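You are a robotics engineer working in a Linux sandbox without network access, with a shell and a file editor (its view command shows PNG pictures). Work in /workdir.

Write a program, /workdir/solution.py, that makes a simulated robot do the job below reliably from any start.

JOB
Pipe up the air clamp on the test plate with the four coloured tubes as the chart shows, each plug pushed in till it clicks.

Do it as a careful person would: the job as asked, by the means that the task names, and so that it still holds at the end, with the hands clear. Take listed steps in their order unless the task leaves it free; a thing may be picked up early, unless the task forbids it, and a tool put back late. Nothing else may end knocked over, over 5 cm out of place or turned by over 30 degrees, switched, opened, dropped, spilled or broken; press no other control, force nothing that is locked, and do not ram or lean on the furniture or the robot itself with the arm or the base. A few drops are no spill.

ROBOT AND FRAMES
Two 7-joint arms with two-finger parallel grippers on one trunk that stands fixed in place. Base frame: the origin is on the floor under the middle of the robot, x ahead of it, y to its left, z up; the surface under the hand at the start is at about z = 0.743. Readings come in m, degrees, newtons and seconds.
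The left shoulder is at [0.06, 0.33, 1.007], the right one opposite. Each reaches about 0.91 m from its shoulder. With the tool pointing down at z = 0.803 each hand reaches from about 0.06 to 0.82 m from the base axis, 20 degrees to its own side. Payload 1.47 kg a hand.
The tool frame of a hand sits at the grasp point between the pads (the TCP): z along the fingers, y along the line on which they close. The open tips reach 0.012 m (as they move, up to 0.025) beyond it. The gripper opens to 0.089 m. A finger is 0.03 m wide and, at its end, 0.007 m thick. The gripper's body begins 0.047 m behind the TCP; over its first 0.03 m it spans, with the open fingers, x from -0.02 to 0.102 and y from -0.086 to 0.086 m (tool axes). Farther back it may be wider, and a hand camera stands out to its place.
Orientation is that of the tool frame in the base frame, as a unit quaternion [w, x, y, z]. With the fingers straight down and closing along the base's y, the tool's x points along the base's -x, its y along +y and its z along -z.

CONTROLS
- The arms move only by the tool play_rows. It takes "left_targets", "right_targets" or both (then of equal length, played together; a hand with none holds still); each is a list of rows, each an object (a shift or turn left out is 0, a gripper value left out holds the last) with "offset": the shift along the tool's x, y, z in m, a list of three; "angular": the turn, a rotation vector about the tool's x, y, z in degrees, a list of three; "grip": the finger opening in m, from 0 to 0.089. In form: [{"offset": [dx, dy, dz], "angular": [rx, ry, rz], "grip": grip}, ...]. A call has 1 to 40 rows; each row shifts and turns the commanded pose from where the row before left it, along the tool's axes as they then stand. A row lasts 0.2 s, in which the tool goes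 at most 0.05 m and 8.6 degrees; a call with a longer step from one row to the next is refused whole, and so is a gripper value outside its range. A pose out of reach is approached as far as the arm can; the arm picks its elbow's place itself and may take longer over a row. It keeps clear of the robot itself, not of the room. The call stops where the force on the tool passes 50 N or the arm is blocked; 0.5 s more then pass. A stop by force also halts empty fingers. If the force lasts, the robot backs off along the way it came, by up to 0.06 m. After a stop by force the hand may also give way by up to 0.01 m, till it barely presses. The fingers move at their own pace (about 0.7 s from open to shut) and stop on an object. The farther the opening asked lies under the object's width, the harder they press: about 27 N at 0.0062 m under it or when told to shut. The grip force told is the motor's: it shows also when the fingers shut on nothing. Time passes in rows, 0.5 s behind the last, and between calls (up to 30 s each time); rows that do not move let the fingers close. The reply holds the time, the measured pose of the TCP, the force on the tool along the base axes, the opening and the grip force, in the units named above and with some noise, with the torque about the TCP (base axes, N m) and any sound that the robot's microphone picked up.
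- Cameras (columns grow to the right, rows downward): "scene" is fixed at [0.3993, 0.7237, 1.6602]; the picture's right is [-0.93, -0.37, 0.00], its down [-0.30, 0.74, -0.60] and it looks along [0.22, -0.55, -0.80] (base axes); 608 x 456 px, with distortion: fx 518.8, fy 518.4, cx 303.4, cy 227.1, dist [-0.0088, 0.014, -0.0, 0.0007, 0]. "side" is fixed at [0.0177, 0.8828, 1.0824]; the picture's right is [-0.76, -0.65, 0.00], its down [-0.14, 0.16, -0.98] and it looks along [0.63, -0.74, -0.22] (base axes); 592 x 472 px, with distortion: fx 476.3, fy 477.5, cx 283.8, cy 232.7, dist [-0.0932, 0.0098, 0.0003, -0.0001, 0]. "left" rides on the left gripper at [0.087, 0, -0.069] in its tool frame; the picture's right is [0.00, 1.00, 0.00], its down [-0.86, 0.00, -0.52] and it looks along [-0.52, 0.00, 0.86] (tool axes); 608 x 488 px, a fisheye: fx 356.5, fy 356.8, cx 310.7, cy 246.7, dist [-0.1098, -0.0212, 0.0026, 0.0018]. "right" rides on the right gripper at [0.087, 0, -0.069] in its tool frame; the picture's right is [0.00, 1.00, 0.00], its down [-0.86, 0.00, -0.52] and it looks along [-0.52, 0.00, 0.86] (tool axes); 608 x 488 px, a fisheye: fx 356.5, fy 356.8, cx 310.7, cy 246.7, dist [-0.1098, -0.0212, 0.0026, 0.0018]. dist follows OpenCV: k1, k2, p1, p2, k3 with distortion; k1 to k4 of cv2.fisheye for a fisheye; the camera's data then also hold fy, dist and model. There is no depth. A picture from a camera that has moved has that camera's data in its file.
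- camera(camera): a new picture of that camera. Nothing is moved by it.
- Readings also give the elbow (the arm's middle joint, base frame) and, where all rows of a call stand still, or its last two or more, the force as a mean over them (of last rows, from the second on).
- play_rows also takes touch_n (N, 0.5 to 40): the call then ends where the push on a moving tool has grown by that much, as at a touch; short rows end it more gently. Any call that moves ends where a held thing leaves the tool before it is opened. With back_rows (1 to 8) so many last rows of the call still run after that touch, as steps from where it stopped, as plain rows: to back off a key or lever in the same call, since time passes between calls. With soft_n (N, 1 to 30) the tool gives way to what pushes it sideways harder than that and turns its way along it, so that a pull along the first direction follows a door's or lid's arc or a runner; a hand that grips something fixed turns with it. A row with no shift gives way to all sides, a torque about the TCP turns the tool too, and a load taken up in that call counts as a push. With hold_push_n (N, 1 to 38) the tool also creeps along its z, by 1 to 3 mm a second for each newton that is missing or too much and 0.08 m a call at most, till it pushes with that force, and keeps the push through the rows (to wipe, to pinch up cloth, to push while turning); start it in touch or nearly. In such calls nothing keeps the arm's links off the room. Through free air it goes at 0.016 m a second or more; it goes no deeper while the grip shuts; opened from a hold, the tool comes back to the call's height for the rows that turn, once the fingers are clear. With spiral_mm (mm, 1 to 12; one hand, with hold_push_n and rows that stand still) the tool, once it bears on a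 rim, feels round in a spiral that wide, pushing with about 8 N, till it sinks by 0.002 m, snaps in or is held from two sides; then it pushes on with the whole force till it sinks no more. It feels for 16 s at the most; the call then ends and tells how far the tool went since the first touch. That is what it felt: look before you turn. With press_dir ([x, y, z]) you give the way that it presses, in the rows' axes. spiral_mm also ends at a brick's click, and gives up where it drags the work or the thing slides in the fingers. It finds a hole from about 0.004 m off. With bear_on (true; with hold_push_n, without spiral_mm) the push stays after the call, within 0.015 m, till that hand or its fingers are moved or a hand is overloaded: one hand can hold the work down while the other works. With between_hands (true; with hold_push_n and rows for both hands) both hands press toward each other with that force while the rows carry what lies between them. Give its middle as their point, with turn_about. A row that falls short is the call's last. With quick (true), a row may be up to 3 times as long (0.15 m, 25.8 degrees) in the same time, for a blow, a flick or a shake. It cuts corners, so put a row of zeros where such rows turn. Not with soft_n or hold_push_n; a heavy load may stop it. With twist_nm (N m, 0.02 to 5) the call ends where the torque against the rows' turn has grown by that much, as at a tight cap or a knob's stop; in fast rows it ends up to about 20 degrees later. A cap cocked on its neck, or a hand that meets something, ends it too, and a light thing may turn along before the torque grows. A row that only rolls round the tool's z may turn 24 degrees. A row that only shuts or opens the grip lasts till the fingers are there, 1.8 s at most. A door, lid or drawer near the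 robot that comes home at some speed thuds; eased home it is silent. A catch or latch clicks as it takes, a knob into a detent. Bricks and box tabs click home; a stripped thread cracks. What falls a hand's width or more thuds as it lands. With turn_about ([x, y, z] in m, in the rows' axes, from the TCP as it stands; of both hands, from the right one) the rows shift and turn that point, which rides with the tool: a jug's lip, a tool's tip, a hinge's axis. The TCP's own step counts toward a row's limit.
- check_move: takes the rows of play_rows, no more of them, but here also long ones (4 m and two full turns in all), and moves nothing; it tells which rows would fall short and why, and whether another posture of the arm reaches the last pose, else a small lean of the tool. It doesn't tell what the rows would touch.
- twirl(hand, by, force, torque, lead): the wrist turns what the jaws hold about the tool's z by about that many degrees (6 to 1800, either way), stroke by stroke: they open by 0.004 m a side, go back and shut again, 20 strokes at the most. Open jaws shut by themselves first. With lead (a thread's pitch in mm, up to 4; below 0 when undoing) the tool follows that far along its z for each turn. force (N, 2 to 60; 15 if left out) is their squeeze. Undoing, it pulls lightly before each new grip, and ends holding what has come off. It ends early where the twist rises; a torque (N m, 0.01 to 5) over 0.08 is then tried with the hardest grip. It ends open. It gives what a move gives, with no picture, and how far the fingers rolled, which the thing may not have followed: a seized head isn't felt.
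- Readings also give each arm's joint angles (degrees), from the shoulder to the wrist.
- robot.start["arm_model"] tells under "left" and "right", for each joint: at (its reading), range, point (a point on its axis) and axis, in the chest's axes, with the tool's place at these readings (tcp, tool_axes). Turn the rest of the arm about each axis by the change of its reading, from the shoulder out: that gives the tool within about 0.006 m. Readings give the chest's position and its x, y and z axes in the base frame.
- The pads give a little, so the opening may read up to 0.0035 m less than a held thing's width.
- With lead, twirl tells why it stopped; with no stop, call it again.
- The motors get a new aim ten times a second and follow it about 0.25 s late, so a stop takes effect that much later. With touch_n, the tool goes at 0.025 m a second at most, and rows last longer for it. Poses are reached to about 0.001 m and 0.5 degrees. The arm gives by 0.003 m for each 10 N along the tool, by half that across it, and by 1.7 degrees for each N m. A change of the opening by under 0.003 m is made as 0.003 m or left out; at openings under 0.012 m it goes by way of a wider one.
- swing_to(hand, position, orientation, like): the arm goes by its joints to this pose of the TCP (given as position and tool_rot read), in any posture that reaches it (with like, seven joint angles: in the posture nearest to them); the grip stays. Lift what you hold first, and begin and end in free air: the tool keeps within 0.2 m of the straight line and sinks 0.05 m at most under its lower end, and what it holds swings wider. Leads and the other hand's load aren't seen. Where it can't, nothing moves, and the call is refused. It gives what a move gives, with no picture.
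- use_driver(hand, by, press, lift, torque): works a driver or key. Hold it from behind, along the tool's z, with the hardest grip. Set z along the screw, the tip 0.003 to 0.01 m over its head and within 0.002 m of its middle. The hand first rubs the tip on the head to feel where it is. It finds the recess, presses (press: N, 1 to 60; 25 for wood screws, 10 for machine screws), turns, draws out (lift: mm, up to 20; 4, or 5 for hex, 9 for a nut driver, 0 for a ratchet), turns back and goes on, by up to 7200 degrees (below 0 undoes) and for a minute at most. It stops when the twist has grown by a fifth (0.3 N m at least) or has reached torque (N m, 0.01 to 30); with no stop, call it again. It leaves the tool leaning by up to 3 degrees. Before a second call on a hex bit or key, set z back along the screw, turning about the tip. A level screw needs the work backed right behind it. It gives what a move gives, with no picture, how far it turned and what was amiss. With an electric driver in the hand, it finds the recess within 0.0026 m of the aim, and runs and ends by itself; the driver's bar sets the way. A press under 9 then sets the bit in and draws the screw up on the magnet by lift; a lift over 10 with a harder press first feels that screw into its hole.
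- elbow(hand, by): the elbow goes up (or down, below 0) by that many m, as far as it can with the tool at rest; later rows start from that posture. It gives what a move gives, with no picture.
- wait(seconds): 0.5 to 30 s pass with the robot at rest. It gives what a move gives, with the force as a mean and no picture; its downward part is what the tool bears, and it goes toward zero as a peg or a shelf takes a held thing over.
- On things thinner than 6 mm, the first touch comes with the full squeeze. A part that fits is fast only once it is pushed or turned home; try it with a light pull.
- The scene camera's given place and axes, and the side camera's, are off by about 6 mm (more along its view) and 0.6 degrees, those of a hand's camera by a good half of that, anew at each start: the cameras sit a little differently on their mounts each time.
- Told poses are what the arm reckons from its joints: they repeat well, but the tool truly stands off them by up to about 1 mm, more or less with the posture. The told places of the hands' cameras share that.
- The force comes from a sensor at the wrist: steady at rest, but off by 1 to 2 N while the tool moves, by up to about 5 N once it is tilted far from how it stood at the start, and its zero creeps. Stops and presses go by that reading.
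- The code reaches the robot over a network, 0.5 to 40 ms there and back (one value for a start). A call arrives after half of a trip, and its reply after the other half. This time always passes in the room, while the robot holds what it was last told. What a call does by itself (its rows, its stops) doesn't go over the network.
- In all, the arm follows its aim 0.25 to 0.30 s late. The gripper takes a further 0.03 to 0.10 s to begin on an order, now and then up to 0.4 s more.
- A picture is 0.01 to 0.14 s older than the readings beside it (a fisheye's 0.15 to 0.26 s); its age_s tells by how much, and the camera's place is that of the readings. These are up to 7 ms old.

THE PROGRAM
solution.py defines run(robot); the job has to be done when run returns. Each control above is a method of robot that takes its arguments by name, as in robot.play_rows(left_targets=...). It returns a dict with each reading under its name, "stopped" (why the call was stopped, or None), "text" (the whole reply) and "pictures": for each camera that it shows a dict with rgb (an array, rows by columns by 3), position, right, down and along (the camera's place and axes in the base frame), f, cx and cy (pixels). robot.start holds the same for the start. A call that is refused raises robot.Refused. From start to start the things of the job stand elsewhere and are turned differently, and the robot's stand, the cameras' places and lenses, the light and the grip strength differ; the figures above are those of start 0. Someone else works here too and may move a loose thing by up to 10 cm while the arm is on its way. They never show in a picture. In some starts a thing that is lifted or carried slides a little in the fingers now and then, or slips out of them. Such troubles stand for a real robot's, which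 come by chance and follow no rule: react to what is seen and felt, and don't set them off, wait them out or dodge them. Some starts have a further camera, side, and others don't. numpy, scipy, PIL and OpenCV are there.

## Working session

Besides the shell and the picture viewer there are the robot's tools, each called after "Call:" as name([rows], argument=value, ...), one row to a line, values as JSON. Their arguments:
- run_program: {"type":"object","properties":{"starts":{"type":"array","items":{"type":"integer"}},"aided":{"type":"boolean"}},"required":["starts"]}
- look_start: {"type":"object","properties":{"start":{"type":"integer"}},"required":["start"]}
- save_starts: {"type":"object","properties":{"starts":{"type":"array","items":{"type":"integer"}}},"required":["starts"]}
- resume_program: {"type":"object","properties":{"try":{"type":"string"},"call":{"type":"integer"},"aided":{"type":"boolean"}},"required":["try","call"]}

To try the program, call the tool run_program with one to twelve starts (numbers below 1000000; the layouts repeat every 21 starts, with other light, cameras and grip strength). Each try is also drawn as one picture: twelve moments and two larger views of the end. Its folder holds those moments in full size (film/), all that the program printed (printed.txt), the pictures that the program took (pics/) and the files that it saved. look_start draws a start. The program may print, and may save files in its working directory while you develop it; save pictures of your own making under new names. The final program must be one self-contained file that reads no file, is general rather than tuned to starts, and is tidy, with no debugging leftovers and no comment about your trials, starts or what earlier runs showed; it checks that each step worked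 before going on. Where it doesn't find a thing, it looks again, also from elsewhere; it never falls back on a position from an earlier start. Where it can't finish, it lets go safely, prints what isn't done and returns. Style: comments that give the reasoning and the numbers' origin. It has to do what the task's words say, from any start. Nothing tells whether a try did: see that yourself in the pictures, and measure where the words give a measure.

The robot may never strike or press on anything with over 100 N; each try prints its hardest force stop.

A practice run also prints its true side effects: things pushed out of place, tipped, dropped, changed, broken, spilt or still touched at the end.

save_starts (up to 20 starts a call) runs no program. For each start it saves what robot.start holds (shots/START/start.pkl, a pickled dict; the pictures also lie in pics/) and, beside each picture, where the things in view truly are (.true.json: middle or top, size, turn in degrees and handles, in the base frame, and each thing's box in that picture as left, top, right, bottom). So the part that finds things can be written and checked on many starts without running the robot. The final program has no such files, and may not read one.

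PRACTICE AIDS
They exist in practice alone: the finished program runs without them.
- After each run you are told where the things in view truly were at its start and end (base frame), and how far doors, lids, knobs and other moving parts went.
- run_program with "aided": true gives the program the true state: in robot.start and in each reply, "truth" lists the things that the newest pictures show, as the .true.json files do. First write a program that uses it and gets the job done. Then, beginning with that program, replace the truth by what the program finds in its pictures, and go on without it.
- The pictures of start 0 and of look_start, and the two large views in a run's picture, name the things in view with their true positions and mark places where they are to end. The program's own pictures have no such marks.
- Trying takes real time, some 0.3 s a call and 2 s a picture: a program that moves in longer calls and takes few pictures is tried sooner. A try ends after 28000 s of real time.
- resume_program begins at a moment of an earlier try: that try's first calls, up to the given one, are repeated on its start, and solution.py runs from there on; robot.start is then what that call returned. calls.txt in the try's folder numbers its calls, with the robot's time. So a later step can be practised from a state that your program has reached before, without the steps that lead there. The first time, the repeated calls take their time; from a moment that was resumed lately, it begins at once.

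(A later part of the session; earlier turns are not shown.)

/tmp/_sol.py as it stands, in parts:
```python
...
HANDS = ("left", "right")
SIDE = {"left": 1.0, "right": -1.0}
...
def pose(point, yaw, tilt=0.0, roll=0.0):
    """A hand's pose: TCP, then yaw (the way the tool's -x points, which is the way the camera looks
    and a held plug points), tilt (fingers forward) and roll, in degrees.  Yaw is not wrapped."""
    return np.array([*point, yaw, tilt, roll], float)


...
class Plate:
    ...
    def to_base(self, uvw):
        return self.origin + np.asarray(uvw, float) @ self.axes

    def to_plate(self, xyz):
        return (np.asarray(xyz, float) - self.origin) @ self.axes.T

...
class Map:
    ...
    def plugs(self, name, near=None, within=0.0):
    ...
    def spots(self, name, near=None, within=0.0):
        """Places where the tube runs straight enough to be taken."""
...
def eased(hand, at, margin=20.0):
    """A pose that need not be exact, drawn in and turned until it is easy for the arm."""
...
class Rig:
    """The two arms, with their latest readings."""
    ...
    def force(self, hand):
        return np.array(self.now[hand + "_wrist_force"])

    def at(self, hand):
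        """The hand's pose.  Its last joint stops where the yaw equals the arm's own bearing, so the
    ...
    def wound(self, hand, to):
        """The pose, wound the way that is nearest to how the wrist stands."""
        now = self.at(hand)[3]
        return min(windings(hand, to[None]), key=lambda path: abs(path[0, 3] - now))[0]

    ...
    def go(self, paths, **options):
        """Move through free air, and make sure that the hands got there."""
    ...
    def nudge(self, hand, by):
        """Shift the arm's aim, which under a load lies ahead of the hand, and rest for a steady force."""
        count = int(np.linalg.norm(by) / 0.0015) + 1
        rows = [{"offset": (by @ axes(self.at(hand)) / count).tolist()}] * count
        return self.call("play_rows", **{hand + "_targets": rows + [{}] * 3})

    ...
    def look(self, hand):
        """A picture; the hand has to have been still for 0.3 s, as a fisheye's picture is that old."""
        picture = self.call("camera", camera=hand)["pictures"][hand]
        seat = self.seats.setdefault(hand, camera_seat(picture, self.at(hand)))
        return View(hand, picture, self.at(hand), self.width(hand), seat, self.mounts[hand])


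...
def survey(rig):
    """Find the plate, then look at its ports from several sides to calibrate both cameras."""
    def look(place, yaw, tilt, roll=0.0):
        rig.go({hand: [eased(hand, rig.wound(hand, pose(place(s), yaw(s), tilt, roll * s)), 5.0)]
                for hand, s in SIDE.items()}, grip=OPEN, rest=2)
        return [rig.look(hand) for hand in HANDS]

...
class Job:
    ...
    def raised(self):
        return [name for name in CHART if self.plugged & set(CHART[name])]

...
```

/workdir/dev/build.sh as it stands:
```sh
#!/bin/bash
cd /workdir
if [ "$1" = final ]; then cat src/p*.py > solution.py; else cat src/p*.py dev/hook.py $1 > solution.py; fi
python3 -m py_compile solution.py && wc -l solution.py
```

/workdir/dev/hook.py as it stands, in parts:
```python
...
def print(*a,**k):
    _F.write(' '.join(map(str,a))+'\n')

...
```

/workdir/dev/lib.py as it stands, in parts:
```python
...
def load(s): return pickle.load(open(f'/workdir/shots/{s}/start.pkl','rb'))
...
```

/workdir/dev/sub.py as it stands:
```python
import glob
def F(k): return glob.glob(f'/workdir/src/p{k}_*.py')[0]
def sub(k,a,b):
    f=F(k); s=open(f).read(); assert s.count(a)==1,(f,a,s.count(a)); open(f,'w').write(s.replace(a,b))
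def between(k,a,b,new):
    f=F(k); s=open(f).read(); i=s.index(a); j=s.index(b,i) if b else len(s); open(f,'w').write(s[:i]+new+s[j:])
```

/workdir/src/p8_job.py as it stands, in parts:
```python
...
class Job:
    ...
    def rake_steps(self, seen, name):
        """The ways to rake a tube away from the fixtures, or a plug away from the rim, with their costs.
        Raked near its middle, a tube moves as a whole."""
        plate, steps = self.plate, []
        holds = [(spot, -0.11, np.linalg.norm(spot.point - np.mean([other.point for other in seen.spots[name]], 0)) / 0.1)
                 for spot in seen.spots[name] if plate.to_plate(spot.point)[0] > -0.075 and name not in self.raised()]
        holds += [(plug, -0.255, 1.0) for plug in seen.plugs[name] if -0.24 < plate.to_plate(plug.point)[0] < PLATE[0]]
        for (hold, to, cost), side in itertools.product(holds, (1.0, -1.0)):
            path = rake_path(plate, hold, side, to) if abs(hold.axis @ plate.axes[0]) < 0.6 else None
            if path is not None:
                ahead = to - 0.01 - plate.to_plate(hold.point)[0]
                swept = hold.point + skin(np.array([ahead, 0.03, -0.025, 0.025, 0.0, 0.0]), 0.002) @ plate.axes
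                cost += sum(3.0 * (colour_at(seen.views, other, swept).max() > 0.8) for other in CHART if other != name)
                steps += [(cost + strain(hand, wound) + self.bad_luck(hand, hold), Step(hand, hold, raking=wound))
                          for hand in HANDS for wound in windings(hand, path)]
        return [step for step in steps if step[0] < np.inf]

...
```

```bash
cd /workdir && sed -n 1,400p runs/027_start228/calls.txt | awk '{printf "%s:%s:%s ", $1,$2,substr($4,1,4)}' | fold -w 200; echo; grep -n "came down" -B12 runs/028_start22*/dbg.txt | cut -c1-250 | head -70
```

```text
1:1.6:play 2:1.6:came 3:1.7:came 4:3.5:play 5:3.5:came 6:3.6:came 7:5.6:play 8:5.6:came 9:5.6:came 10:7.8:play 11:7.9:came 12:7.9:came 13:9.9:play 14:9.9:came 15:9.9:came 16:13.3:play 17:13.4:came 18:
13.4:came 19:24.6:play 20:24.6:came 21:26.4:play 22:28.2:play 23:28.2:came 24:29.6:play 25:30.3:play 26:32.9:play 27:33.8:play 28:35.0:play 29:40.2:play 30:41.2:play 31:42.6:play 32:46.8:play 33:46.8:
came 34:46.8:came 35:54.5:swin 36:58.1:play 37:58.1:came 38:59.2:play 39:61.0:play 40:61.0:came 41:62.3:play 42:63.1:play 43:63.9:play 44:64.7:play 45:67.1:play 46:68.3:play 47:69.5:play 48:77.2:play 
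49:77.3:came 50:78.7:play 51:79.5:play 52:80.3:play 53:81.1:play 54:83.3:play 55:84.8:play 56:86.4:play 57:88.0:play 58:89.6:play 59:91.0:play 60:92.6:play 61:94.2:play 62:95.7:play 63:97.3:play 64:98
.9:play 65:100.9:play 66:102.5:play 67:104.3:play 68:106.3:play 69:109.7:play 70:109.7:came 71:109.8:came 72:116.5:play 73:116.5:came 74:118.0:play 75:119.8:play 76:119.8:came 77:121.1:play 78:121.9:p
lay 79:122.7:play 80:125.3:play 81:126.0:play 82:127.0:play 83:128.8:play 84:135.8:play 85:135.8:came 86:137.3:play 87:138.1:play 88:138.8:play 89:139.6:play 90:141.8:play 91:143.4:play 92:145.4:play 
93:149.7:play 94:151.2:play 95:152.8:play 96:154.4:play 97:156.0:play 98:157.6:play 99:158.9:play 100:160.9:play 101:162.5:play 102:163.5:play 103:165.5:play 104:168.9:play 105:168.9:came 106:168.9:ca
me 107:180.4:play 108:181.3:play 109:182.7:play 110:185.3:play 111:186.1:play 112:186.9:play 113:189.5:play 114:194.7:play 115:196.0:play 116:197.2:play 117:205.8:play 118:205.8:came 119:205.9:came 12
0:218.5:play 121:219.7:play 122:221.3:play 123:223.8:play 124:224.6:play 125:226.7:play 126:227.9:play 127:229.3:play 128:237.9:play 129:237.9:came 130:237.9:came 131:246.1:play 132:247.1:play 133:248
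.7:play 134:251.3:play 135:252.1:play 136:252.8:play 137:253.6:play 138:256.2:play 139:259.6:play 140:261.0:play 141:262.0:play 142:266.1:play 143:266.2:came 144:266.2:came 145:273.9:play 146:273.9:ca
me 147:275.4:play 148:277.2:play 149:277.2:came 150:278.6:play 151:279.4:play 152:280.2:play 153:281.0:play 154:283.6:play 155:284.8:play 156:286.0:play 157:294.6:play 158:296.6:play 159:296.6:came 16
0:298.1:play 161:300.2:play 162:301.8:play 163:303.4:play 164:305.0:play 165:306.4:play 166:308.0:play 167:309.5:play 168:311.1:play 169:312.7:play 170:314.7:play 171:316.3:play 172:317.7:play 173:319
.7:play 174:322.6:play 175:322.7:came 176:322.7:came 177:327.6:play 178:327.6:came 179:328.9:play 180:330.7:play 181:330.7:came 182:332.0:play 183:332.8:play 184:333.6:play 185:334.4:play 186:336.8:pl
ay 187:337.8:play 188:339.6:play 189:344.6:play 190:344.6:came 191:346.1:play 192:348.3:play 193:349.9:play 194:351.4:play 195:353.0:play 196:354.4:play 197:355.8:play 198:357.2:play 199:358.5:play 20
0:360.1:play 201:361.7:play 202:363.3:play 203:364.7:play 204:366.6:play 205:368.2:play 206:369.2:play 207:371.2:play 208:374.6:play 209:374.6:came 210:374.7:came 211:383.5:play 212:383.5:came 213:384
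.9:play 214:386.6:play 215:386.6:came 216:388.0:play 217:388.8:play 218:389.5:play 219:390.3:play 220:392.9:play 221:393.9:play 222:395.0:play 223:403.6:play 224:411.2:play 225:411.2:came 226:412.7:pl
ay 227:414.9:play 228:416.5:play 229:418.0:play 230:419.6:play 231:421.0:play 232:422.6:play 233:424.0:play 234:425.6:play 235:427.1:play 236:428.7:play 237:430.1:play 238:431.5:play 239:433.5:play 24
0:434.9:play 241:435.9:play 242:437.8:play 243:441.2:play 244:441.2:came 245:441.3:came 246:443.7:swin 247:449.2:play 248:449.3:came 249:450.6:play 250:452.3:play 251:452.4:came 252:453.7:play 253:454
.5:play 254:456.9:play 255:457.9:play 256:459.7:play 257:466.7:play 258:466.7:came 259:468.2:play 260:469.0:play 261:469.8:play 262:471.9:play 263:473.5:play 264:475.1:play 265:476.7:play 266:478.1:pl
ay 267:479.7:play 268:481.2:play 269:482.8:play 270:484.4:play 271:486.0:play 272:487.6:play 273:490.8:play 274:492.9:play 275:494.5:play 276:496.8:play 277:498.9:play 278:502.3:play 279:502.3:came 28
0:502.4:came 281:508.9:play 282:509.0:came 283:510.0:play 284:514.0:play 285:514.0:came 286:514.0:came 287:520.8:play 288:520.8:came 289:521.9:play 290:525.8:play 291:525.9:came 292:525.9:came 293:532
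.7:play 294:532.7:came 295:533.8:play 296:537.8:play 297:537.8:came 298:537.8:came 299:544.4:play 300:544.4:came 301:545.5:play 302:549.4:play 303:549.5:came 304:549.5:came 305:556.3:play 306:556.3:ca
me 307:557.4:play 308:561.3:play 309:561.4:came 310:561.4:came 311:568.0:play 312:568.0:came 313:569.0:play 314:573.0:play 315:573.0:came 316:573.1:came 317:579.8:play 318:579.8:came 319:580.8:play 32
0:584.8:play 321:584.8:came 322:584.9:came 323:591.3:play 324:591.3:came 325:592.4:play 326:596.4:play 327:596.4:came 328:596.4:came 329:603.0:play 330:603.0:came 331:604.1:play 332:608.1:play 333:608
.1:came 334:608.1:came 335:614.4:play 336:614.4:came 337:615.5:play 338:619.5:play 339:619.5:came 340:619.5:came 341:626.0:play 342:626.0:came 343:627.1:play 344:631.1:play 345:631.1:came 346:631.1:ca
me 347:637.8:play 348:637.9:came 349:638.9:play 350:642.9:play 351:642.9:came 352:642.9:came 353:649.2:play 354:649.2:came 355:650.3:play 356:654.2:play 357:654.3:came 358:654.3:came 359:660.9:play 36
0:661.0:came 361:662.0:play 362:665.8:play 363:665.8:came 364:665.9:came 365:672.1:play 366:672.1:came 367:673.2:play 368:677.2:play 369:677.2:came 370:677.2:came 371:683.6:play 372:683.7:came 373:684
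.7:play 374:688.6:play 375:688.7:came 376:688.7:came 377:695.1:play 378:695.1:came 379:696.2:play 380:700.2:play 381:700.2:came 382:700.2:came 383:706.5:play 384:706.5:came 385:707.5:play 386:711.3:pl
ay 387:711.3:came 388:711.4:came 389:718.0:play 390:718.1:came 391:720.5:play 392:723.1:play 393:723.1:came 394:724.4:play 395:725.2:play 396:726.0:play 397:726.8:play 398:729.1:play 399:730.1:play 40
0:731.4:play 
runs/028_start222/dbg.txt-194-   t273.6 play l [0.5411, 0.1497, 1.0399, -0.1, -11.9, -0.1] w0.0260 F[0.3, -0.1, 0.2] J[-29, 31, 66, 81, -21, 96, -144] r [0.5401, -0.2498, 1.04, 357.4, -11.8, -0.3] w0.0256 F[0.2, 0.7, -0.3] J[14, 12, -7, 89, 3, 91, -1
runs/028_start222/dbg.txt-195-   [pic 34 left  t=273.6]
runs/028_start222/dbg.txt-196-   [pic 35 right  t=273.6]
runs/028_start222/dbg.txt-197-left hand: blue tube at [ 0.598 -0.082  0.749] to a better place
runs/028_start222/dbg.txt-198-   t280.1 play l [0.6032, -0.0824, 0.9114, 89.8, 0.1, -25.1] w0.0260 F[0.1, -0.4, 0.5] J[18, 36, 31, 88, -46, 50, -22] r [0.4, -0.5304, 1.0795, 299.6, -12.0, -0.2] w0.0256 F[0.4, 0.6, -0.9] J[-6, -8, -26, 105, 2, 93, -15
runs/028_start222/dbg.txt-199-   t281.2 play l [0.6033, -0.0824, 0.9114, 89.8, 0.1, -25.1] w0.0000 F[0.2, -0.3, 0.5] J[18, 36, 31, 88, -46, 50, -22]  
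runs/028_start222/dbg.txt-200-   t282.6 play l [0.6034, -0.0829, 0.8317, 89.9, -0.2, -24.9] w0.0000 F[0.3, -0.4, 0.5] J[20, 42, 27, 90, -52, 42, -16]  
runs/028_start222/dbg.txt-201-   t285.1 play l [0.6036, -0.0813, 0.7838, 90.3, -0.1, -24.8] w0.0000 F[0.4, -0.4, 0.5] J[21, 47, 25, 89, -57, 39, -11]  
runs/028_start222/dbg.txt-202-   t285.8 play l [0.6041, -0.082, 0.7837, 89.8, 0.3, -25.6] w0.0000 F[0.3, -0.2, 0.6] J[21, 47, 24, 90, -58, 39, -11]  
runs/028_start222/dbg.txt-203-   t286.5 play l [0.6026, -0.0832, 0.7834, 89.8, -0.2, -24.7] w0.0000 F[0.5, -0.2, 0.4] J[21, 47, 25, 90, -57, 38, -11]  
runs/028_start222/dbg.txt-204-   t287.2 play l [0.6044, -0.0819, 0.7835, 90.3, -0.2, -24.8] w0.0000 F[0.3, -0.1, 0.5] J[21, 47, 25, 89, -57, 39, -11]  
runs/028_start222/dbg.txt-205-   t289.0 play l [0.6036, -0.0817, 0.7796, 89.9, 0.1, -25.1] w0.0000 F[0.4, -0.4, 1.1] J[21, 47, 24, 89, -57, 38, -11] stopped in row 6 (left hand): the force on the tool changed by as much as was as 
runs/028_start222/dbg.txt:206:  that failed: the fingers came down on something beside the blue tube at [ 0.598 -0.082  0.749]
--
runs/028_start224/dbg.txt-53-   t64.5 play l [0.6924, 0.0506, 0.8134, 0.2, 4.7, -0.1] w0.0255 F[0.2, -0.2, 0.2] J[12, 52, 19, 68, -20, 58, -146]  
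runs/028_start224/dbg.txt-54-   t66.5 play l [0.6518, 0.0515, 0.8827, 0.2, 4.8, -0.1] w0.0255 F[0.0, 0.1, 0.2] J[10, 39, 22, 79, -18, 61, -144]  
runs/028_start224/dbg.txt-55-   t69.6 play l [0.5896, 0.1981, 1.0394, 0.1, -11.8, 0.0] w0.0255 F[0.3, 0.0, 0.2] J[-4, 27, 24, 70, -7, 97, -161] r [0.5889, -0.2015, 1.0382, 360.0, -11.9, -0.1] w0.0255 F[-0.2, -0.4, 0.2] J[32, 27, -29, 70, 14, 98, -175
runs/028_start224/dbg.txt-56-   [pic 15 left  t=69.6]
runs/028_start224/dbg.txt-57-   [pic 16 right  t=69.6]
runs/028_start224/dbg.txt-58-right hand: red tube at [ 0.674 -0.409  0.748] to a better place
runs/028_start224/dbg.txt-59-   t82.2 play l [0.4006, 0.5303, 1.0809, 60.4, -11.8, 0.3] w0.0255 F[0.3, -0.1, 0.1] J[-33, -7, 0, 104, 5, 93, -154] r [0.6811, -0.4089, 0.9109, 90.2, 0.1, -25.2] w0.0255 F[-0.1, -0.1, 0.2] J[52, 44, -72, 107, 68, 48, 40]
runs/028_start224/dbg.txt-60-   t83.1 play r [0.681, -0.4089, 0.9109, 90.2, 0.1, -25.2] w0.0000 F[0.0, -0.2, 0.1] J[52, 44, -72, 107, 68, 48, 40]  
runs/028_start224/dbg.txt-61-   t84.7 play r [0.682, -0.4081, 0.8306, 90.0, 0.3, -24.9] w0.0000 F[0.1, 0.1, -0.1] J[47, 50, -63, 108, 78, 42, 34]  
runs/028_start224/dbg.txt-62-   t87.3 play r [0.6816, -0.4098, 0.783, 90.0, -0.6, -24.9] w0.0000 F[-0.1, -0.1, 0.2] J[43, 54, -58, 107, 84, 38, 30]  
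runs/028_start224/dbg.txt-63-   t88.1 play r [0.6815, -0.409, 0.783, 89.9, 0.1, -24.9] w0.0000 F[-0.2, -0.3, 0.6] J[43, 54, -57, 107, 84, 38, 29]  
runs/028_start224/dbg.txt-64-   t90.0 play r [0.6823, -0.4093, 0.7772, 89.9, 0.1, -24.9] w0.0000 F[-0.1, -0.1, 1.0] J[42, 54, -56, 106, 84, 38, 29] stopped in row 7 (right hand): the force on the tool changed by as much as was a 
runs/028_start224/dbg.txt:65:  that failed: the fingers came down on something beside the red tube at [ 0.674 -0.409  0.748]
--
runs/028_start226/dbg.txt-152-   t221.2 swin l [0.5896, 0.1996, 1.04, 0.1, -12.3, 0.0] w0.0259 F[-0.8, -0.3, -0.4] J[1, 26, 16, 69, -4, 97, -163]  
runs/028_start226/dbg.txt-153-   t225.7 play l [0.2987, -0.0924, 0.9389, 126.1, -0.2, -0.2] w0.0259 F[-0.7, -0.1, -0.3] J[25, 6, 37, 116, -4, 59, 10] r [0.3997, -0.53, 1.0796, 299.8, -12.3, 0.0] w0.0255 F[-0.4, 0.2, -0.4] J[-28, -7, -6, 105, 5, 93, -
runs/028_start226/dbg.txt-154-   [pic 31 left  t=225.7]
runs/028_start226/dbg.txt-155-   t227.1 play l [0.3917, -0.036, 0.9413, 128.1, 5.0, 0.3] w0.0259 F[-0.6, -0.2, -0.2] J[19, 11, 31, 108, -6, 67, 0]  
runs/028_start226/dbg.txt-156-   t228.8 play l [0.3914, -0.0347, 0.8121, 128.1, 4.6, -0.0] w0.0259 F[-0.6, -0.1, -0.3] J[22, 22, 28, 118, -14, 48, 6]  
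runs/028_start226/dbg.txt-157-   [pic 32 left  t=228.8]
runs/028_start226/dbg.txt-158-hold red plug at [ 0.385 -0.024  0.74 ] 125 -10 0.89
runs/028_start226/dbg.txt-159-   t230.2 play l [0.3888, -0.03, 0.7829, 125.1, -7.7, -0.0] w0.0259 F[-1.3, -0.6, -0.1] J[19, 20, 27, 131, -18, 24, 5]  
runs/028_start226/dbg.txt-160-   t230.9 play l [0.3897, -0.0293, 0.7743, 125.6, -8.1, -0.1] w0.0259 F[-0.6, -0.5, -0.4] J[20, 21, 25, 132, -19, 23, 7]  
runs/028_start226/dbg.txt-161-   t231.7 play l [0.389, -0.0308, 0.7756, 125.5, -8.2, -0.2] w0.0259 F[-0.7, 0.0, -0.3] J[20, 20, 26, 132, -19, 23, 7]  
runs/028_start226/dbg.txt-162-   t232.5 play l [0.3885, -0.0295, 0.7745, 125.1, -8.3, 0.3] w0.0259 F[-0.4, 0.1, 0.2] J[20, 20, 26, 132, -19, 22, 6]  
runs/028_start226/dbg.txt-163-   t234.5 play l [0.3888, -0.0296, 0.7663, 125.1, -7.7, 0.1] w0.0259 F[-0.9, 0.0, 0.1] J[21, 22, 25, 131, -20, 22, 6] stopped in row 8 (left hand): the force on the tool changed by as much as was as 
runs/028_start226/dbg.txt:164:  that failed: the fingers came down on something beside the red plug at [ 0.385 -0.024  0.74 ]
--
runs/028_start228/dbg.txt-58-   t76.3 play l [0.6515, 0.0016, 0.8816, 0.3, 4.6, -0.0] w0.0260 F[0.0, 0.5, -0.4] J[13, 46, 26, 69, -23, 66, -139]  
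runs/028_start228/dbg.txt-59-   t79.7 play l [0.5875, 0.25, 1.0398, 3.6, -12.0, -0.2] w0.0260 F[0.0, 0.2, 0.0] J[-13, 24, 28, 74, -8, 96, -162] r [0.5891, -0.1503, 1.0394, 360.0, -12.3, 0.2] w0.0256 F[-0.7, 0.5, 0.0] J[44, 35, -44, 63, 25, 102, -175]
runs/028_start228/dbg.txt-60-   [pic 15 left  t=79.7]
runs/028_start228/dbg.txt-61-   [pic 16 right  t=79.7]
runs/028_start228/dbg.txt-62-right hand: red tube at [ 0.657 -0.317  0.748] to a better place
runs/028_start228/dbg.txt-63-   t90.6 play l [0.4, 0.5298, 1.0805, 60.2, -11.6, -0.2] w0.0260 F[-0.1, 0.3, -0.1] J[-40, -8, 5, 105, 6, 93, -154] r [0.6655, -0.3163, 0.912, 90.3, -0.2, -25.3] w0.0256 F[-0.5, -0.3, -0.7] J[70, 57, -86, 111, 78, 56, 46]
runs/028_start228/dbg.txt-64-   t91.8 play r [0.6655, -0.3163, 0.912, 90.3, -0.2, -25.3] w0.0000 F[-0.4, -0.2, -0.8] J[70, 57, -86, 111, 78, 56, 46]  
runs/028_start228/dbg.txt-65-   t93.4 play r [0.6645, -0.317, 0.8309, 90.3, -0.1, -25.1] w0.0000 F[-0.6, -0.3, -0.3] J[66, 62, -76, 113, 88, 50, 40]  
runs/028_start228/dbg.txt-66-   t96.0 play r [0.6638, -0.3155, 0.7836, 90.3, 0.5, -25.1] w0.0000 F[-0.3, -0.6, -0.5] J[64, 65, -71, 112, 95, 48, 37]  
runs/028_start228/dbg.txt-67-   t96.7 play r [0.6638, -0.3165, 0.7825, 90.3, -0.1, -25.2] w0.0000 F[-0.2, -0.4, -0.3] J[64, 66, -71, 112, 94, 47, 37]  
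runs/028_start228/dbg.txt-68-   t97.5 play r [0.6639, -0.3166, 0.7826, 90.3, -0.1, -24.6] w0.0000 F[-0.4, -0.4, -0.4] J[64, 66, -71, 112, 94, 48, 38]  
runs/028_start228/dbg.txt-69-   t99.2 play r [0.6647, -0.3162, 0.7785, 90.3, -0.1, -24.5] w0.0000 F[-0.4, -0.1, 0.6] J[63, 66, -70, 111, 94, 47, 37] stopped in row 6 (right hand): the force on the tool changed by as much as was a 
runs/028_start228/dbg.txt:70:  that failed: the fingers came down on something beside the red tube at [ 0.657 -0.317  0.748]
```

```bash
cd /workdir && grep -n " 99.2 s\| 97.5 s" runs/028_start228/calls.txt; grep -n " 289.0 s" runs/028_start222/calls.txt; cat > dev/e15.py <<'E'


def run(robot):
    import builtins
    rig=Rig(robot)
    for cam in ('right','left','scene'):
        robot.camera(camera=cam)
    hand=min(HANDS,key=lambda h:rig.at(h)[2])
    for k in range(4):
        r=rig.nudge(hand,np.array([0,0,-0.002]))
        builtins.print(rig.at(hand).round(4),rig.force(hand),r.get(hand+'_ft_torque'))
    robot.camera(camera=hand)
E
dev/build.sh dev/e15.py
```

```text
62:62 97.5 s play_rows
63:63 99.2 s play_rows
185:185 289.0 s play_rows
1594 solution.py
```

Call:
resume_program(try="028_start228", call=63)

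```text
start 228: the program ran to its end; ended at 106 s after 8 calls; force stops 0; side effects: none; picture: runs/029_start228/film.png
truly, at the start (base frame, m): yellow air tube middle [0.611, -0.133, 0.75]; yellow plug middle [0.647, 0.019, 0.752], turned -16.0 degrees; yellow plug middle [0.553, -0.28, 0.752], turned 162.0 degrees; blue air tube middle [0.581, 0.234, 0.75]; blue plug middle [0.563, 0.395, 0.752], turned 3.0 degrees; blue plug middle [0.576, 0.071, 0.752], turned -179.0 degrees; red air tube middle [0.681, -0.107, 0.75]; red plug middle [0.682, 0.125, 0.752], turned -1.0 degrees; red plug middle [0.656, -0.338, 0.752], turned 172.0 degrees; green air tube middle [0.633, 0.29, 0.75]; green plug middle [0.608, 0.446, 0.752], turned 6.0 degrees; green plug middle [0.635, 0.133, 0.752], turned -176.0 degrees
truly, at the end (base frame, m): yellow air tube middle [0.611, -0.133, 0.75]; yellow plug middle [0.647, 0.019, 0.752], turned -16.0 degrees; yellow plug middle [0.553, -0.28, 0.752], turned 162.0 degrees; blue air tube middle [0.581, 0.234, 0.75]; blue plug middle [0.563, 0.395, 0.753], turned 4.0 degrees; blue plug middle [0.576, 0.071, 0.753], turned -180.0 degrees; red air tube middle [0.682, -0.107, 0.75]; red plug middle [0.685, 0.125, 0.753], turned 177.0 degrees; red plug middle [0.656, -0.339, 0.752], turned -4.0 degrees; green air tube middle [0.548, -0.025, 0.767]; green plug middle [0.702, 0.0, 0.79], turned -103.0 degrees; green plug middle [0.393, -0.043, 0.746], turned -144.0 degrees; piping chart middle [0.933, -0.077, 0.873], turned -88.0 degrees
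[  0.6648  -0.3161   0.7781  90.3166  -0.0692 -24.6533] [ 0.1 -0.2  2.6] [0.03, -0.07, 0.01]
[  0.6658  -0.3163   0.7778  90.2989  -0.1495 -25.0836] [0.6 0.2 5. ] [0.04, -0.1, 0.02]
[  0.6657  -0.3164   0.7777  90.2989  -0.1495 -25.0836] [0.9 0.4 6.3] [0.04, -0.09, 0.02]
[  0.6667  -0.317    0.7772  90.2807  -0.2291 -25.3207] [2.1 0.8 8.1] [-0.01, -0.13, 0.0]
```

```bash
cd /workdir && ls runs/029_start228/pics runs/029_start228/film | head -40
```

```text
runs/029_start228/film:
00_0s.png
01_6s.png
02_22s.png
03_28s.png
04_46s.png
05_52s.png
06_63s.png
07_69s.png
08_91s.png
09_96s.png
10_106s.png
11_106s.png

runs/029_start228/pics:
078_right.json
078_right.png
079_left.json
079_left.png
080_scene.json
080_scene.png
086_right.json
086_right.png
```

```bash
cd /workdir && python3 -c "
from PIL import Image
a=Image.open('runs/029_start228/pics/078_right.png').crop((150,120,470,440)).resize((800,800),Image.LANCZOS)
b=Image.open('runs/029_start228/pics/080_scene.png')
c=Image.new('RGB',(800+608,800));c.paste(a,(0,0));c.paste(b,(800,0));c.save('view/z.png')"
```

```text
(no output)
```

View /workdir/view/z.png

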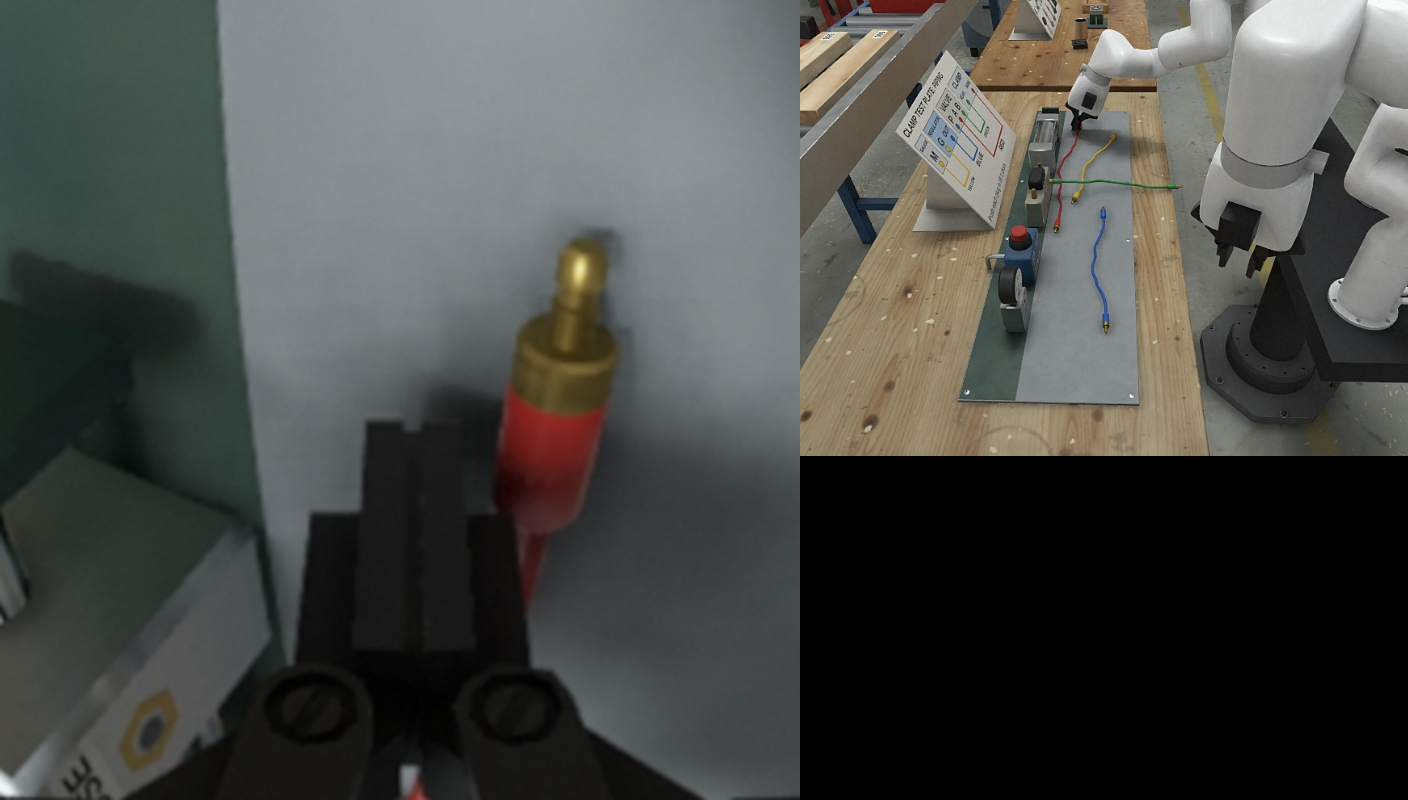

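```bash
cd /workdir/dev && cat > t.py <<'E'
from sub import *
sub(8,'''        Raked near its middle, a tube moves as a whole."""''','''        Raked near its middle, a tube moves as a whole; next to a plug the fingers' heels would land on it."""''')
sub(8,'''                 for spot in seen.spots[name] if plate.to_plate(spot.point)[0] > -0.075 and name not in self.raised()]
''','''                 for spot in seen.spots[name] if plate.to_plate(spot.point)[0] > -0.075 and name not in self.raised()
                 and all(np.linalg.norm(spot.point - plug.point) > 0.04 for plug in seen.plugs[name])]
''')
E
python3 t.py && cat > e16.py <<'E'


# ---- every grasp counts as crowded
_cl=Job.close_look
def _cl2(self,step):
    h,p,c=_cl(self,step)
    return h,p,True
Job.close_look=_cl2
E
cd .. && dev/build.sh dev/e16.py
```

```text
1591 solution.py
```

Call:
run_program(starts=[221,228,251])

```text
start 221: the program ran to its end; ended at 712 s after 355 calls; force stops 0; side effects: none; picture: runs/030_start221/film.png
truly, at the start (base frame, m): yellow air tube middle [0.473, -0.287, 0.75]; yellow plug middle [0.457, -0.131, 0.752], turned 3.0 degrees; yellow plug middle [0.467, -0.444, 0.752], turned -179.0 degrees; blue air tube middle [0.567, 0.214, 0.75]; blue plug middle [0.557, 0.376, 0.752], turned 0.0 degrees; blue plug middle [0.553, 0.053, 0.752], turned 178.0 degrees; red air tube middle [0.513, -0.238, 0.75]; red plug middle [0.496, -0.006, 0.752], turned 3.0 degrees; red plug middle [0.505, -0.469, 0.752], turned 176.0 degrees; green air tube middle [0.491, 0.131, 0.75]; green plug middle [0.502, 0.288, 0.752], turned -8.0 degrees; green plug middle [0.457, -0.022, 0.752], turned 171.0 degrees
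truly, at the end (base frame, m): yellow air tube middle [0.519, 0.231, 0.784]; yellow plug middle [0.602, 0.175, 0.79], turned -73.0 degrees; yellow plug middle [0.602, 0.29, 0.79], turned 77.0 degrees; blue air tube middle [0.517, 0.061, 0.784]; blue plug middle [0.602, 0.125, 0.79], turned -82.0 degrees; blue plug middle [0.602, 0.0, 0.79], turned -90.0 degrees; red air tube middle [0.512, -0.21, 0.775]; red plug middle [0.602, -0.05, 0.79], turned -90.0 degrees; red plug middle [0.602, -0.369, 0.79], turned -110.0 degrees; green air tube middle [0.524, -0.152, 0.772]; green plug middle [0.602, -0.1, 0.79], turned 88.0 degrees; green plug middle [0.602, -0.211, 0.79], turned -119.0 degrees
  that failed: the fingers came down on something beside the blue plug at [0.278 0.078 0.738]
done: all eight plugs clicked in

start 228: the program ran to its end; ended at 809 s after 365 calls; force stops 0; side effects: none; picture: runs/030_start228/film.png
truly, at the start (base frame, m): yellow air tube middle [0.611, -0.133, 0.75]; yellow plug middle [0.647, 0.019, 0.752], turned -16.0 degrees; yellow plug middle [0.553, -0.28, 0.752], turned 162.0 degrees; blue air tube middle [0.581, 0.234, 0.75]; blue plug middle [0.563, 0.395, 0.752], turned 3.0 degrees; blue plug middle [0.576, 0.071, 0.752], turned -179.0 degrees; red air tube middle [0.681, -0.107, 0.75]; red plug middle [0.682, 0.125, 0.752], turned -1.0 degrees; red plug middle [0.656, -0.338, 0.752], turned 172.0 degrees; green air tube middle [0.633, 0.29, 0.75]; green plug middle [0.608, 0.446, 0.752], turned 6.0 degrees; green plug middle [0.635, 0.133, 0.752], turned -176.0 degrees
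truly, at the end (base frame, m): yellow air tube middle [0.624, 0.338, 0.774]; yellow plug middle [0.702, 0.275, 0.79], turned 93.0 degrees; yellow plug middle [0.702, 0.39, 0.79], turned 89.0 degrees; blue air tube middle [0.666, 0.17, 0.769]; blue plug middle [0.702, 0.225, 0.79], turned -88.0 degrees; blue plug middle [0.702, 0.1, 0.79], turned -96.0 degrees; red air tube middle [0.612, -0.11, 0.778]; red plug middle [0.702, 0.05, 0.79], turned -88.0 degrees; red plug middle [0.702, -0.269, 0.79], turned -100.0 degrees; green air tube middle [0.622, -0.061, 0.777]; green plug middle [0.702, 0.0, 0.79], turned -84.0 degrees; green plug middle [0.701, -0.112, 0.79], turned -83.0 degrees; piping chart middle [0.933, -0.077, 0.873], turned -88.0 degrees
  that failed: the blue tube caught on something or slipped
done: all eight plugs clicked in

start 251: the program ran to its end; ended at 751 s after 346 calls; force stops 0; side effects: none; picture: runs/030_start251/film.png
truly, at the start (base frame, m): yellow air tube middle [0.639, -0.332, 0.752]; yellow plug middle [0.569, -0.193, 0.753], turned -117.0 degrees; yellow plug middle [0.672, -0.485, 0.752], turned 13.0 degrees; blue air tube middle [0.636, 0.019, 0.753]; blue plug middle [0.554, 0.157, 0.752], turned 29.0 degrees; blue plug middle [0.687, -0.135, 0.752], turned -159.0 degrees; red air tube middle [0.607, -0.313, 0.75]; red plug middle [0.571, -0.083, 0.752], turned 9.0 degrees; red plug middle [0.619, -0.545, 0.752], turned 176.0 degrees; green air tube middle [0.629, 0.116, 0.75]; green plug middle [0.605, 0.269, 0.752], turned 11.0 degrees; green plug middle [0.605, -0.036, 0.752], turned 167.0 degrees
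truly, at the end (base frame, m): yellow air tube middle [0.619, 0.131, 0.782]; yellow plug middle [0.702, 0.075, 0.79], turned -69.0 degrees; yellow plug middle [0.702, 0.19, 0.79], turned 96.0 degrees; blue air tube middle [0.62, -0.041, 0.779]; blue plug middle [0.702, 0.025, 0.79], turned -94.0 degrees; blue plug middle [0.702, -0.1, 0.79], turned -86.0 degrees; red air tube middle [0.611, -0.31, 0.78]; red plug middle [0.702, -0.15, 0.79], turned -90.0 degrees; red plug middle [0.702, -0.469, 0.79], turned -100.0 degrees; green air tube middle [0.62, -0.255, 0.778]; green plug middle [0.702, -0.311, 0.79], turned -92.0 degrees; green plug middle [0.702, -0.2, 0.79], turned -97.0 degrees; piping chart middle [0.938, -0.152, 0.873], turned -87.0 degrees
done: all eight plugs clicked in
```

```bash
cd /workdir && cat dev/lib.py dev/charts.py; python3 - <<'E'
import pickle
from PIL import Image
c=Image.new('RGB',(608*3,488*2))
for k,i in enumerate((0,1,4,5,8,9)):
    d=pickle.load(open('runs/030_start228/v%03d.pkl'%i,'rb'))
    c.paste(Image.fromarray(d['pic']['rgb']),(608*(k//2),488*(k%2)))
c.save('view/z.png')
E
```

```text
import sys,glob,json,pickle,os,types,numpy as np,cv2
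np.set_printoptions(suppress=True,precision=4,linewidth=170)
def source(): return ''.join(open(f).read() for f in sorted(glob.glob('/workdir/src/p*.py')))
S=types.ModuleType('S'); open('/tmp/_sol.py','w').write(source()); exec(compile(source(),'/tmp/_sol.py','exec'),S.__dict__)
def load(s): return pickle.load(open(f'/workdir/shots/{s}/start.pkl','rb'))
def mont(ims,cols,name='/workdir/view/z.png'):
    h=max(i.shape[0] for i in ims); w=max(i.shape[1] for i in ims)
    rows=(len(ims)+cols-1)//cols
    M=np.zeros((h*rows,w*cols,3),np.uint8)
    for k,i in enumerate(ims):
        M[(k//cols)*h:(k//cols)*h+i.shape[0],(k%cols)*w:(k%cols)*w+i.shape[1]]=i
    cv2.imwrite(name,M[:,:,::-1])
def label(im,t,sc=0.7):
    im=np.ascontiguousarray(im).copy(); cv2.putText(im,str(t),(5,20),0,sc,(255,0,255),2 if sc>0.5 else 1); return im
def rundir(run):
    g=sorted(glob.glob(f'/workdir/runs/{run}')) or sorted(glob.glob(f'/workdir/runs/*_start{run}')); return g[-1]
def rec(run,i): return pickle.load(open(f'{rundir(run)}/v{i:03d}.pkl','rb'))
def nrec(run): return len(glob.glob(rundir(run)+'/v*.pkl'))
def platef(run):
    o,y,m=pickle.load(open(rundir(run)+'/plate.pkl','rb')); return S.Plate(o,y),m
import functools
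@functools.lru_cache(None)
def seat(run,h):
    e=next(e for e in (rec(run,i) for i in range(nrec(run))) if e['hand']==h); return S.camera_seat(e['pic'],e['at'])
def view(run,i):
    e=rec(run,i); v=S.View(e['hand'],e['pic'],e['at'],e['width'],seat(run,e['hand']),platef(run)[1][e['hand']]); T=e['truth']; v.truth=(T['things'] if isinstance(T,dict) else T) or []; v.tag=e['tag']; return v
def overlay(v,p,k=4,half=0.04):
    c=v.project(p.point); n=int(half*v.focal[0]/np.linalg.norm(p.point-v.place)); k=150/n
    M=np.array([[k,0,150-k*c[0]],[0,k,150-k*c[1]]]); im=cv2.warpAffine(v.rgb,M,(300,300),flags=cv2.INTER_CUBIC)
    px=(np.mgrid[0:300,0:300][::-1].reshape(2,-1).T-150)/k+c
    for part in (S.STUB,S.SLEEVE,S.COLLAR,S.STEM):
        d=S.outline_distance(v,px,p.point,p.axis,part).reshape(300,300); im[abs(d)*k<0.5]=(255,0,255)
    return im
import glob, json, cv2, numpy as np, sys
pre = sys.argv[1]
ims=[]
for d in sorted(glob.glob(f'/workdir/runs/{pre}_start*')):
    fs = sorted(glob.glob(d+'/pics/*_right.png'))
    im = cv2.imread(fs[1])[::-1,::-1]
    im = np.ascontiguousarray(im[0:330])
    cv2.putText(im, d[-3:], (5,20), 0, 0.7, (0,255,255), 2)
    ims.append(im)
while len(ims)%3: ims.append(np.zeros_like(ims[0]))
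m = np.vstack([np.hstack(ims[i:i+3]) for i in range(0,len(ims),3)])
cv2.imwrite('/workdir/view/z.png', m); print(m.shape)
ims=[]
for d in sorted(glob.glob(f'/workdir/runs/{pre}_start*')):
    fs = sorted(glob.glob(d+'/film/*.png'))
    im = cv2.imread(fs[-1]); im = cv2.resize(im,(608,456))
    cv2.putText(im, d[-3:], (5,20), 0, 0.7, (0,255,255), 2)
    ims.append(im)
while len(ims)%3: ims.append(np.zeros_like(ims[0]))
m = np.vstack([np.hstack(ims[i:i+3]) for i in range(0,len(ims),3)])
cv2.imwrite('/workdir/view/z2.png', m); print(m.shape)
```

View /workdir/view/z.png

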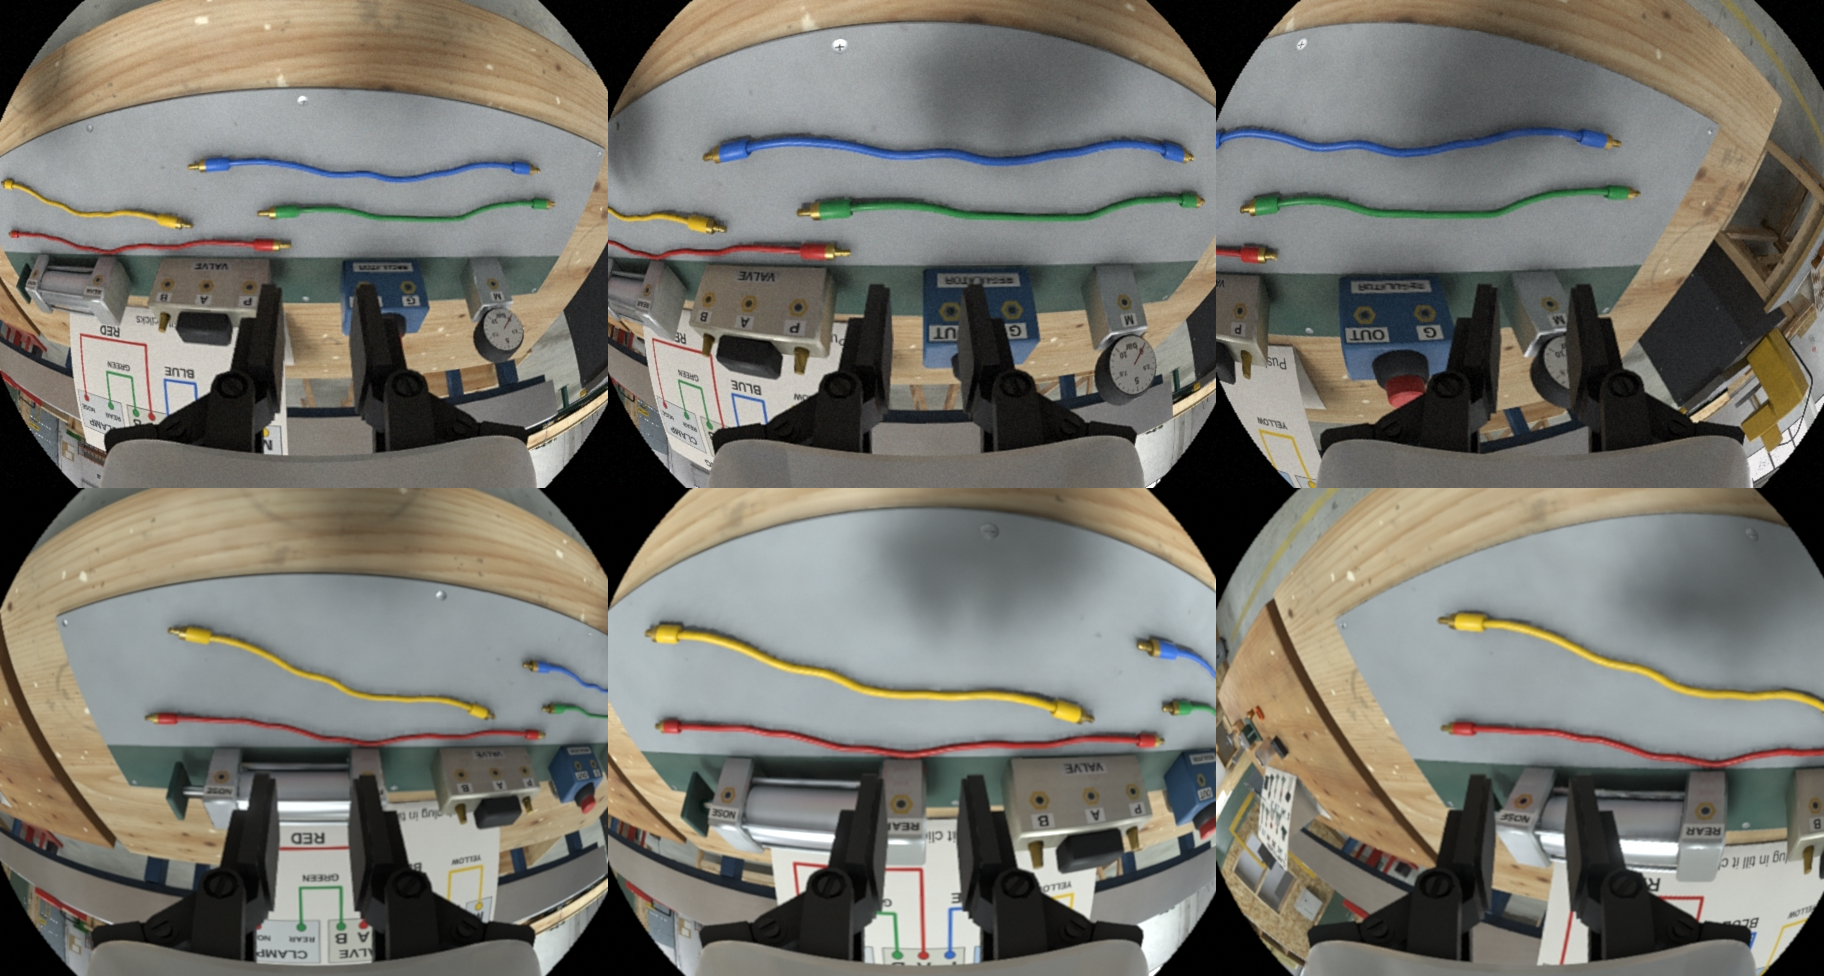

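```bash
cd /workdir && cat > dev/e17.py <<'E'


def run(robot):
    rig=Rig(robot)
    plate,casts=survey(rig)
    for u,v,w,tilt in ((-0.04,0.13,0.23,45.0),(0.0,0.22,0.28,40.0)):
        _TAG[0]='chart'
        rig.go({hand:[eased(hand,rig.wound(hand,pose(plate.to_base([u,s*v,w]),plate.yaw,tilt)),5.0)] for hand,s in SIDE.items()},rest=2)
        [rig.look(h) for h in HANDS]
E
dev/build.sh dev/e17.py
```

```text
1592 solution.py
```

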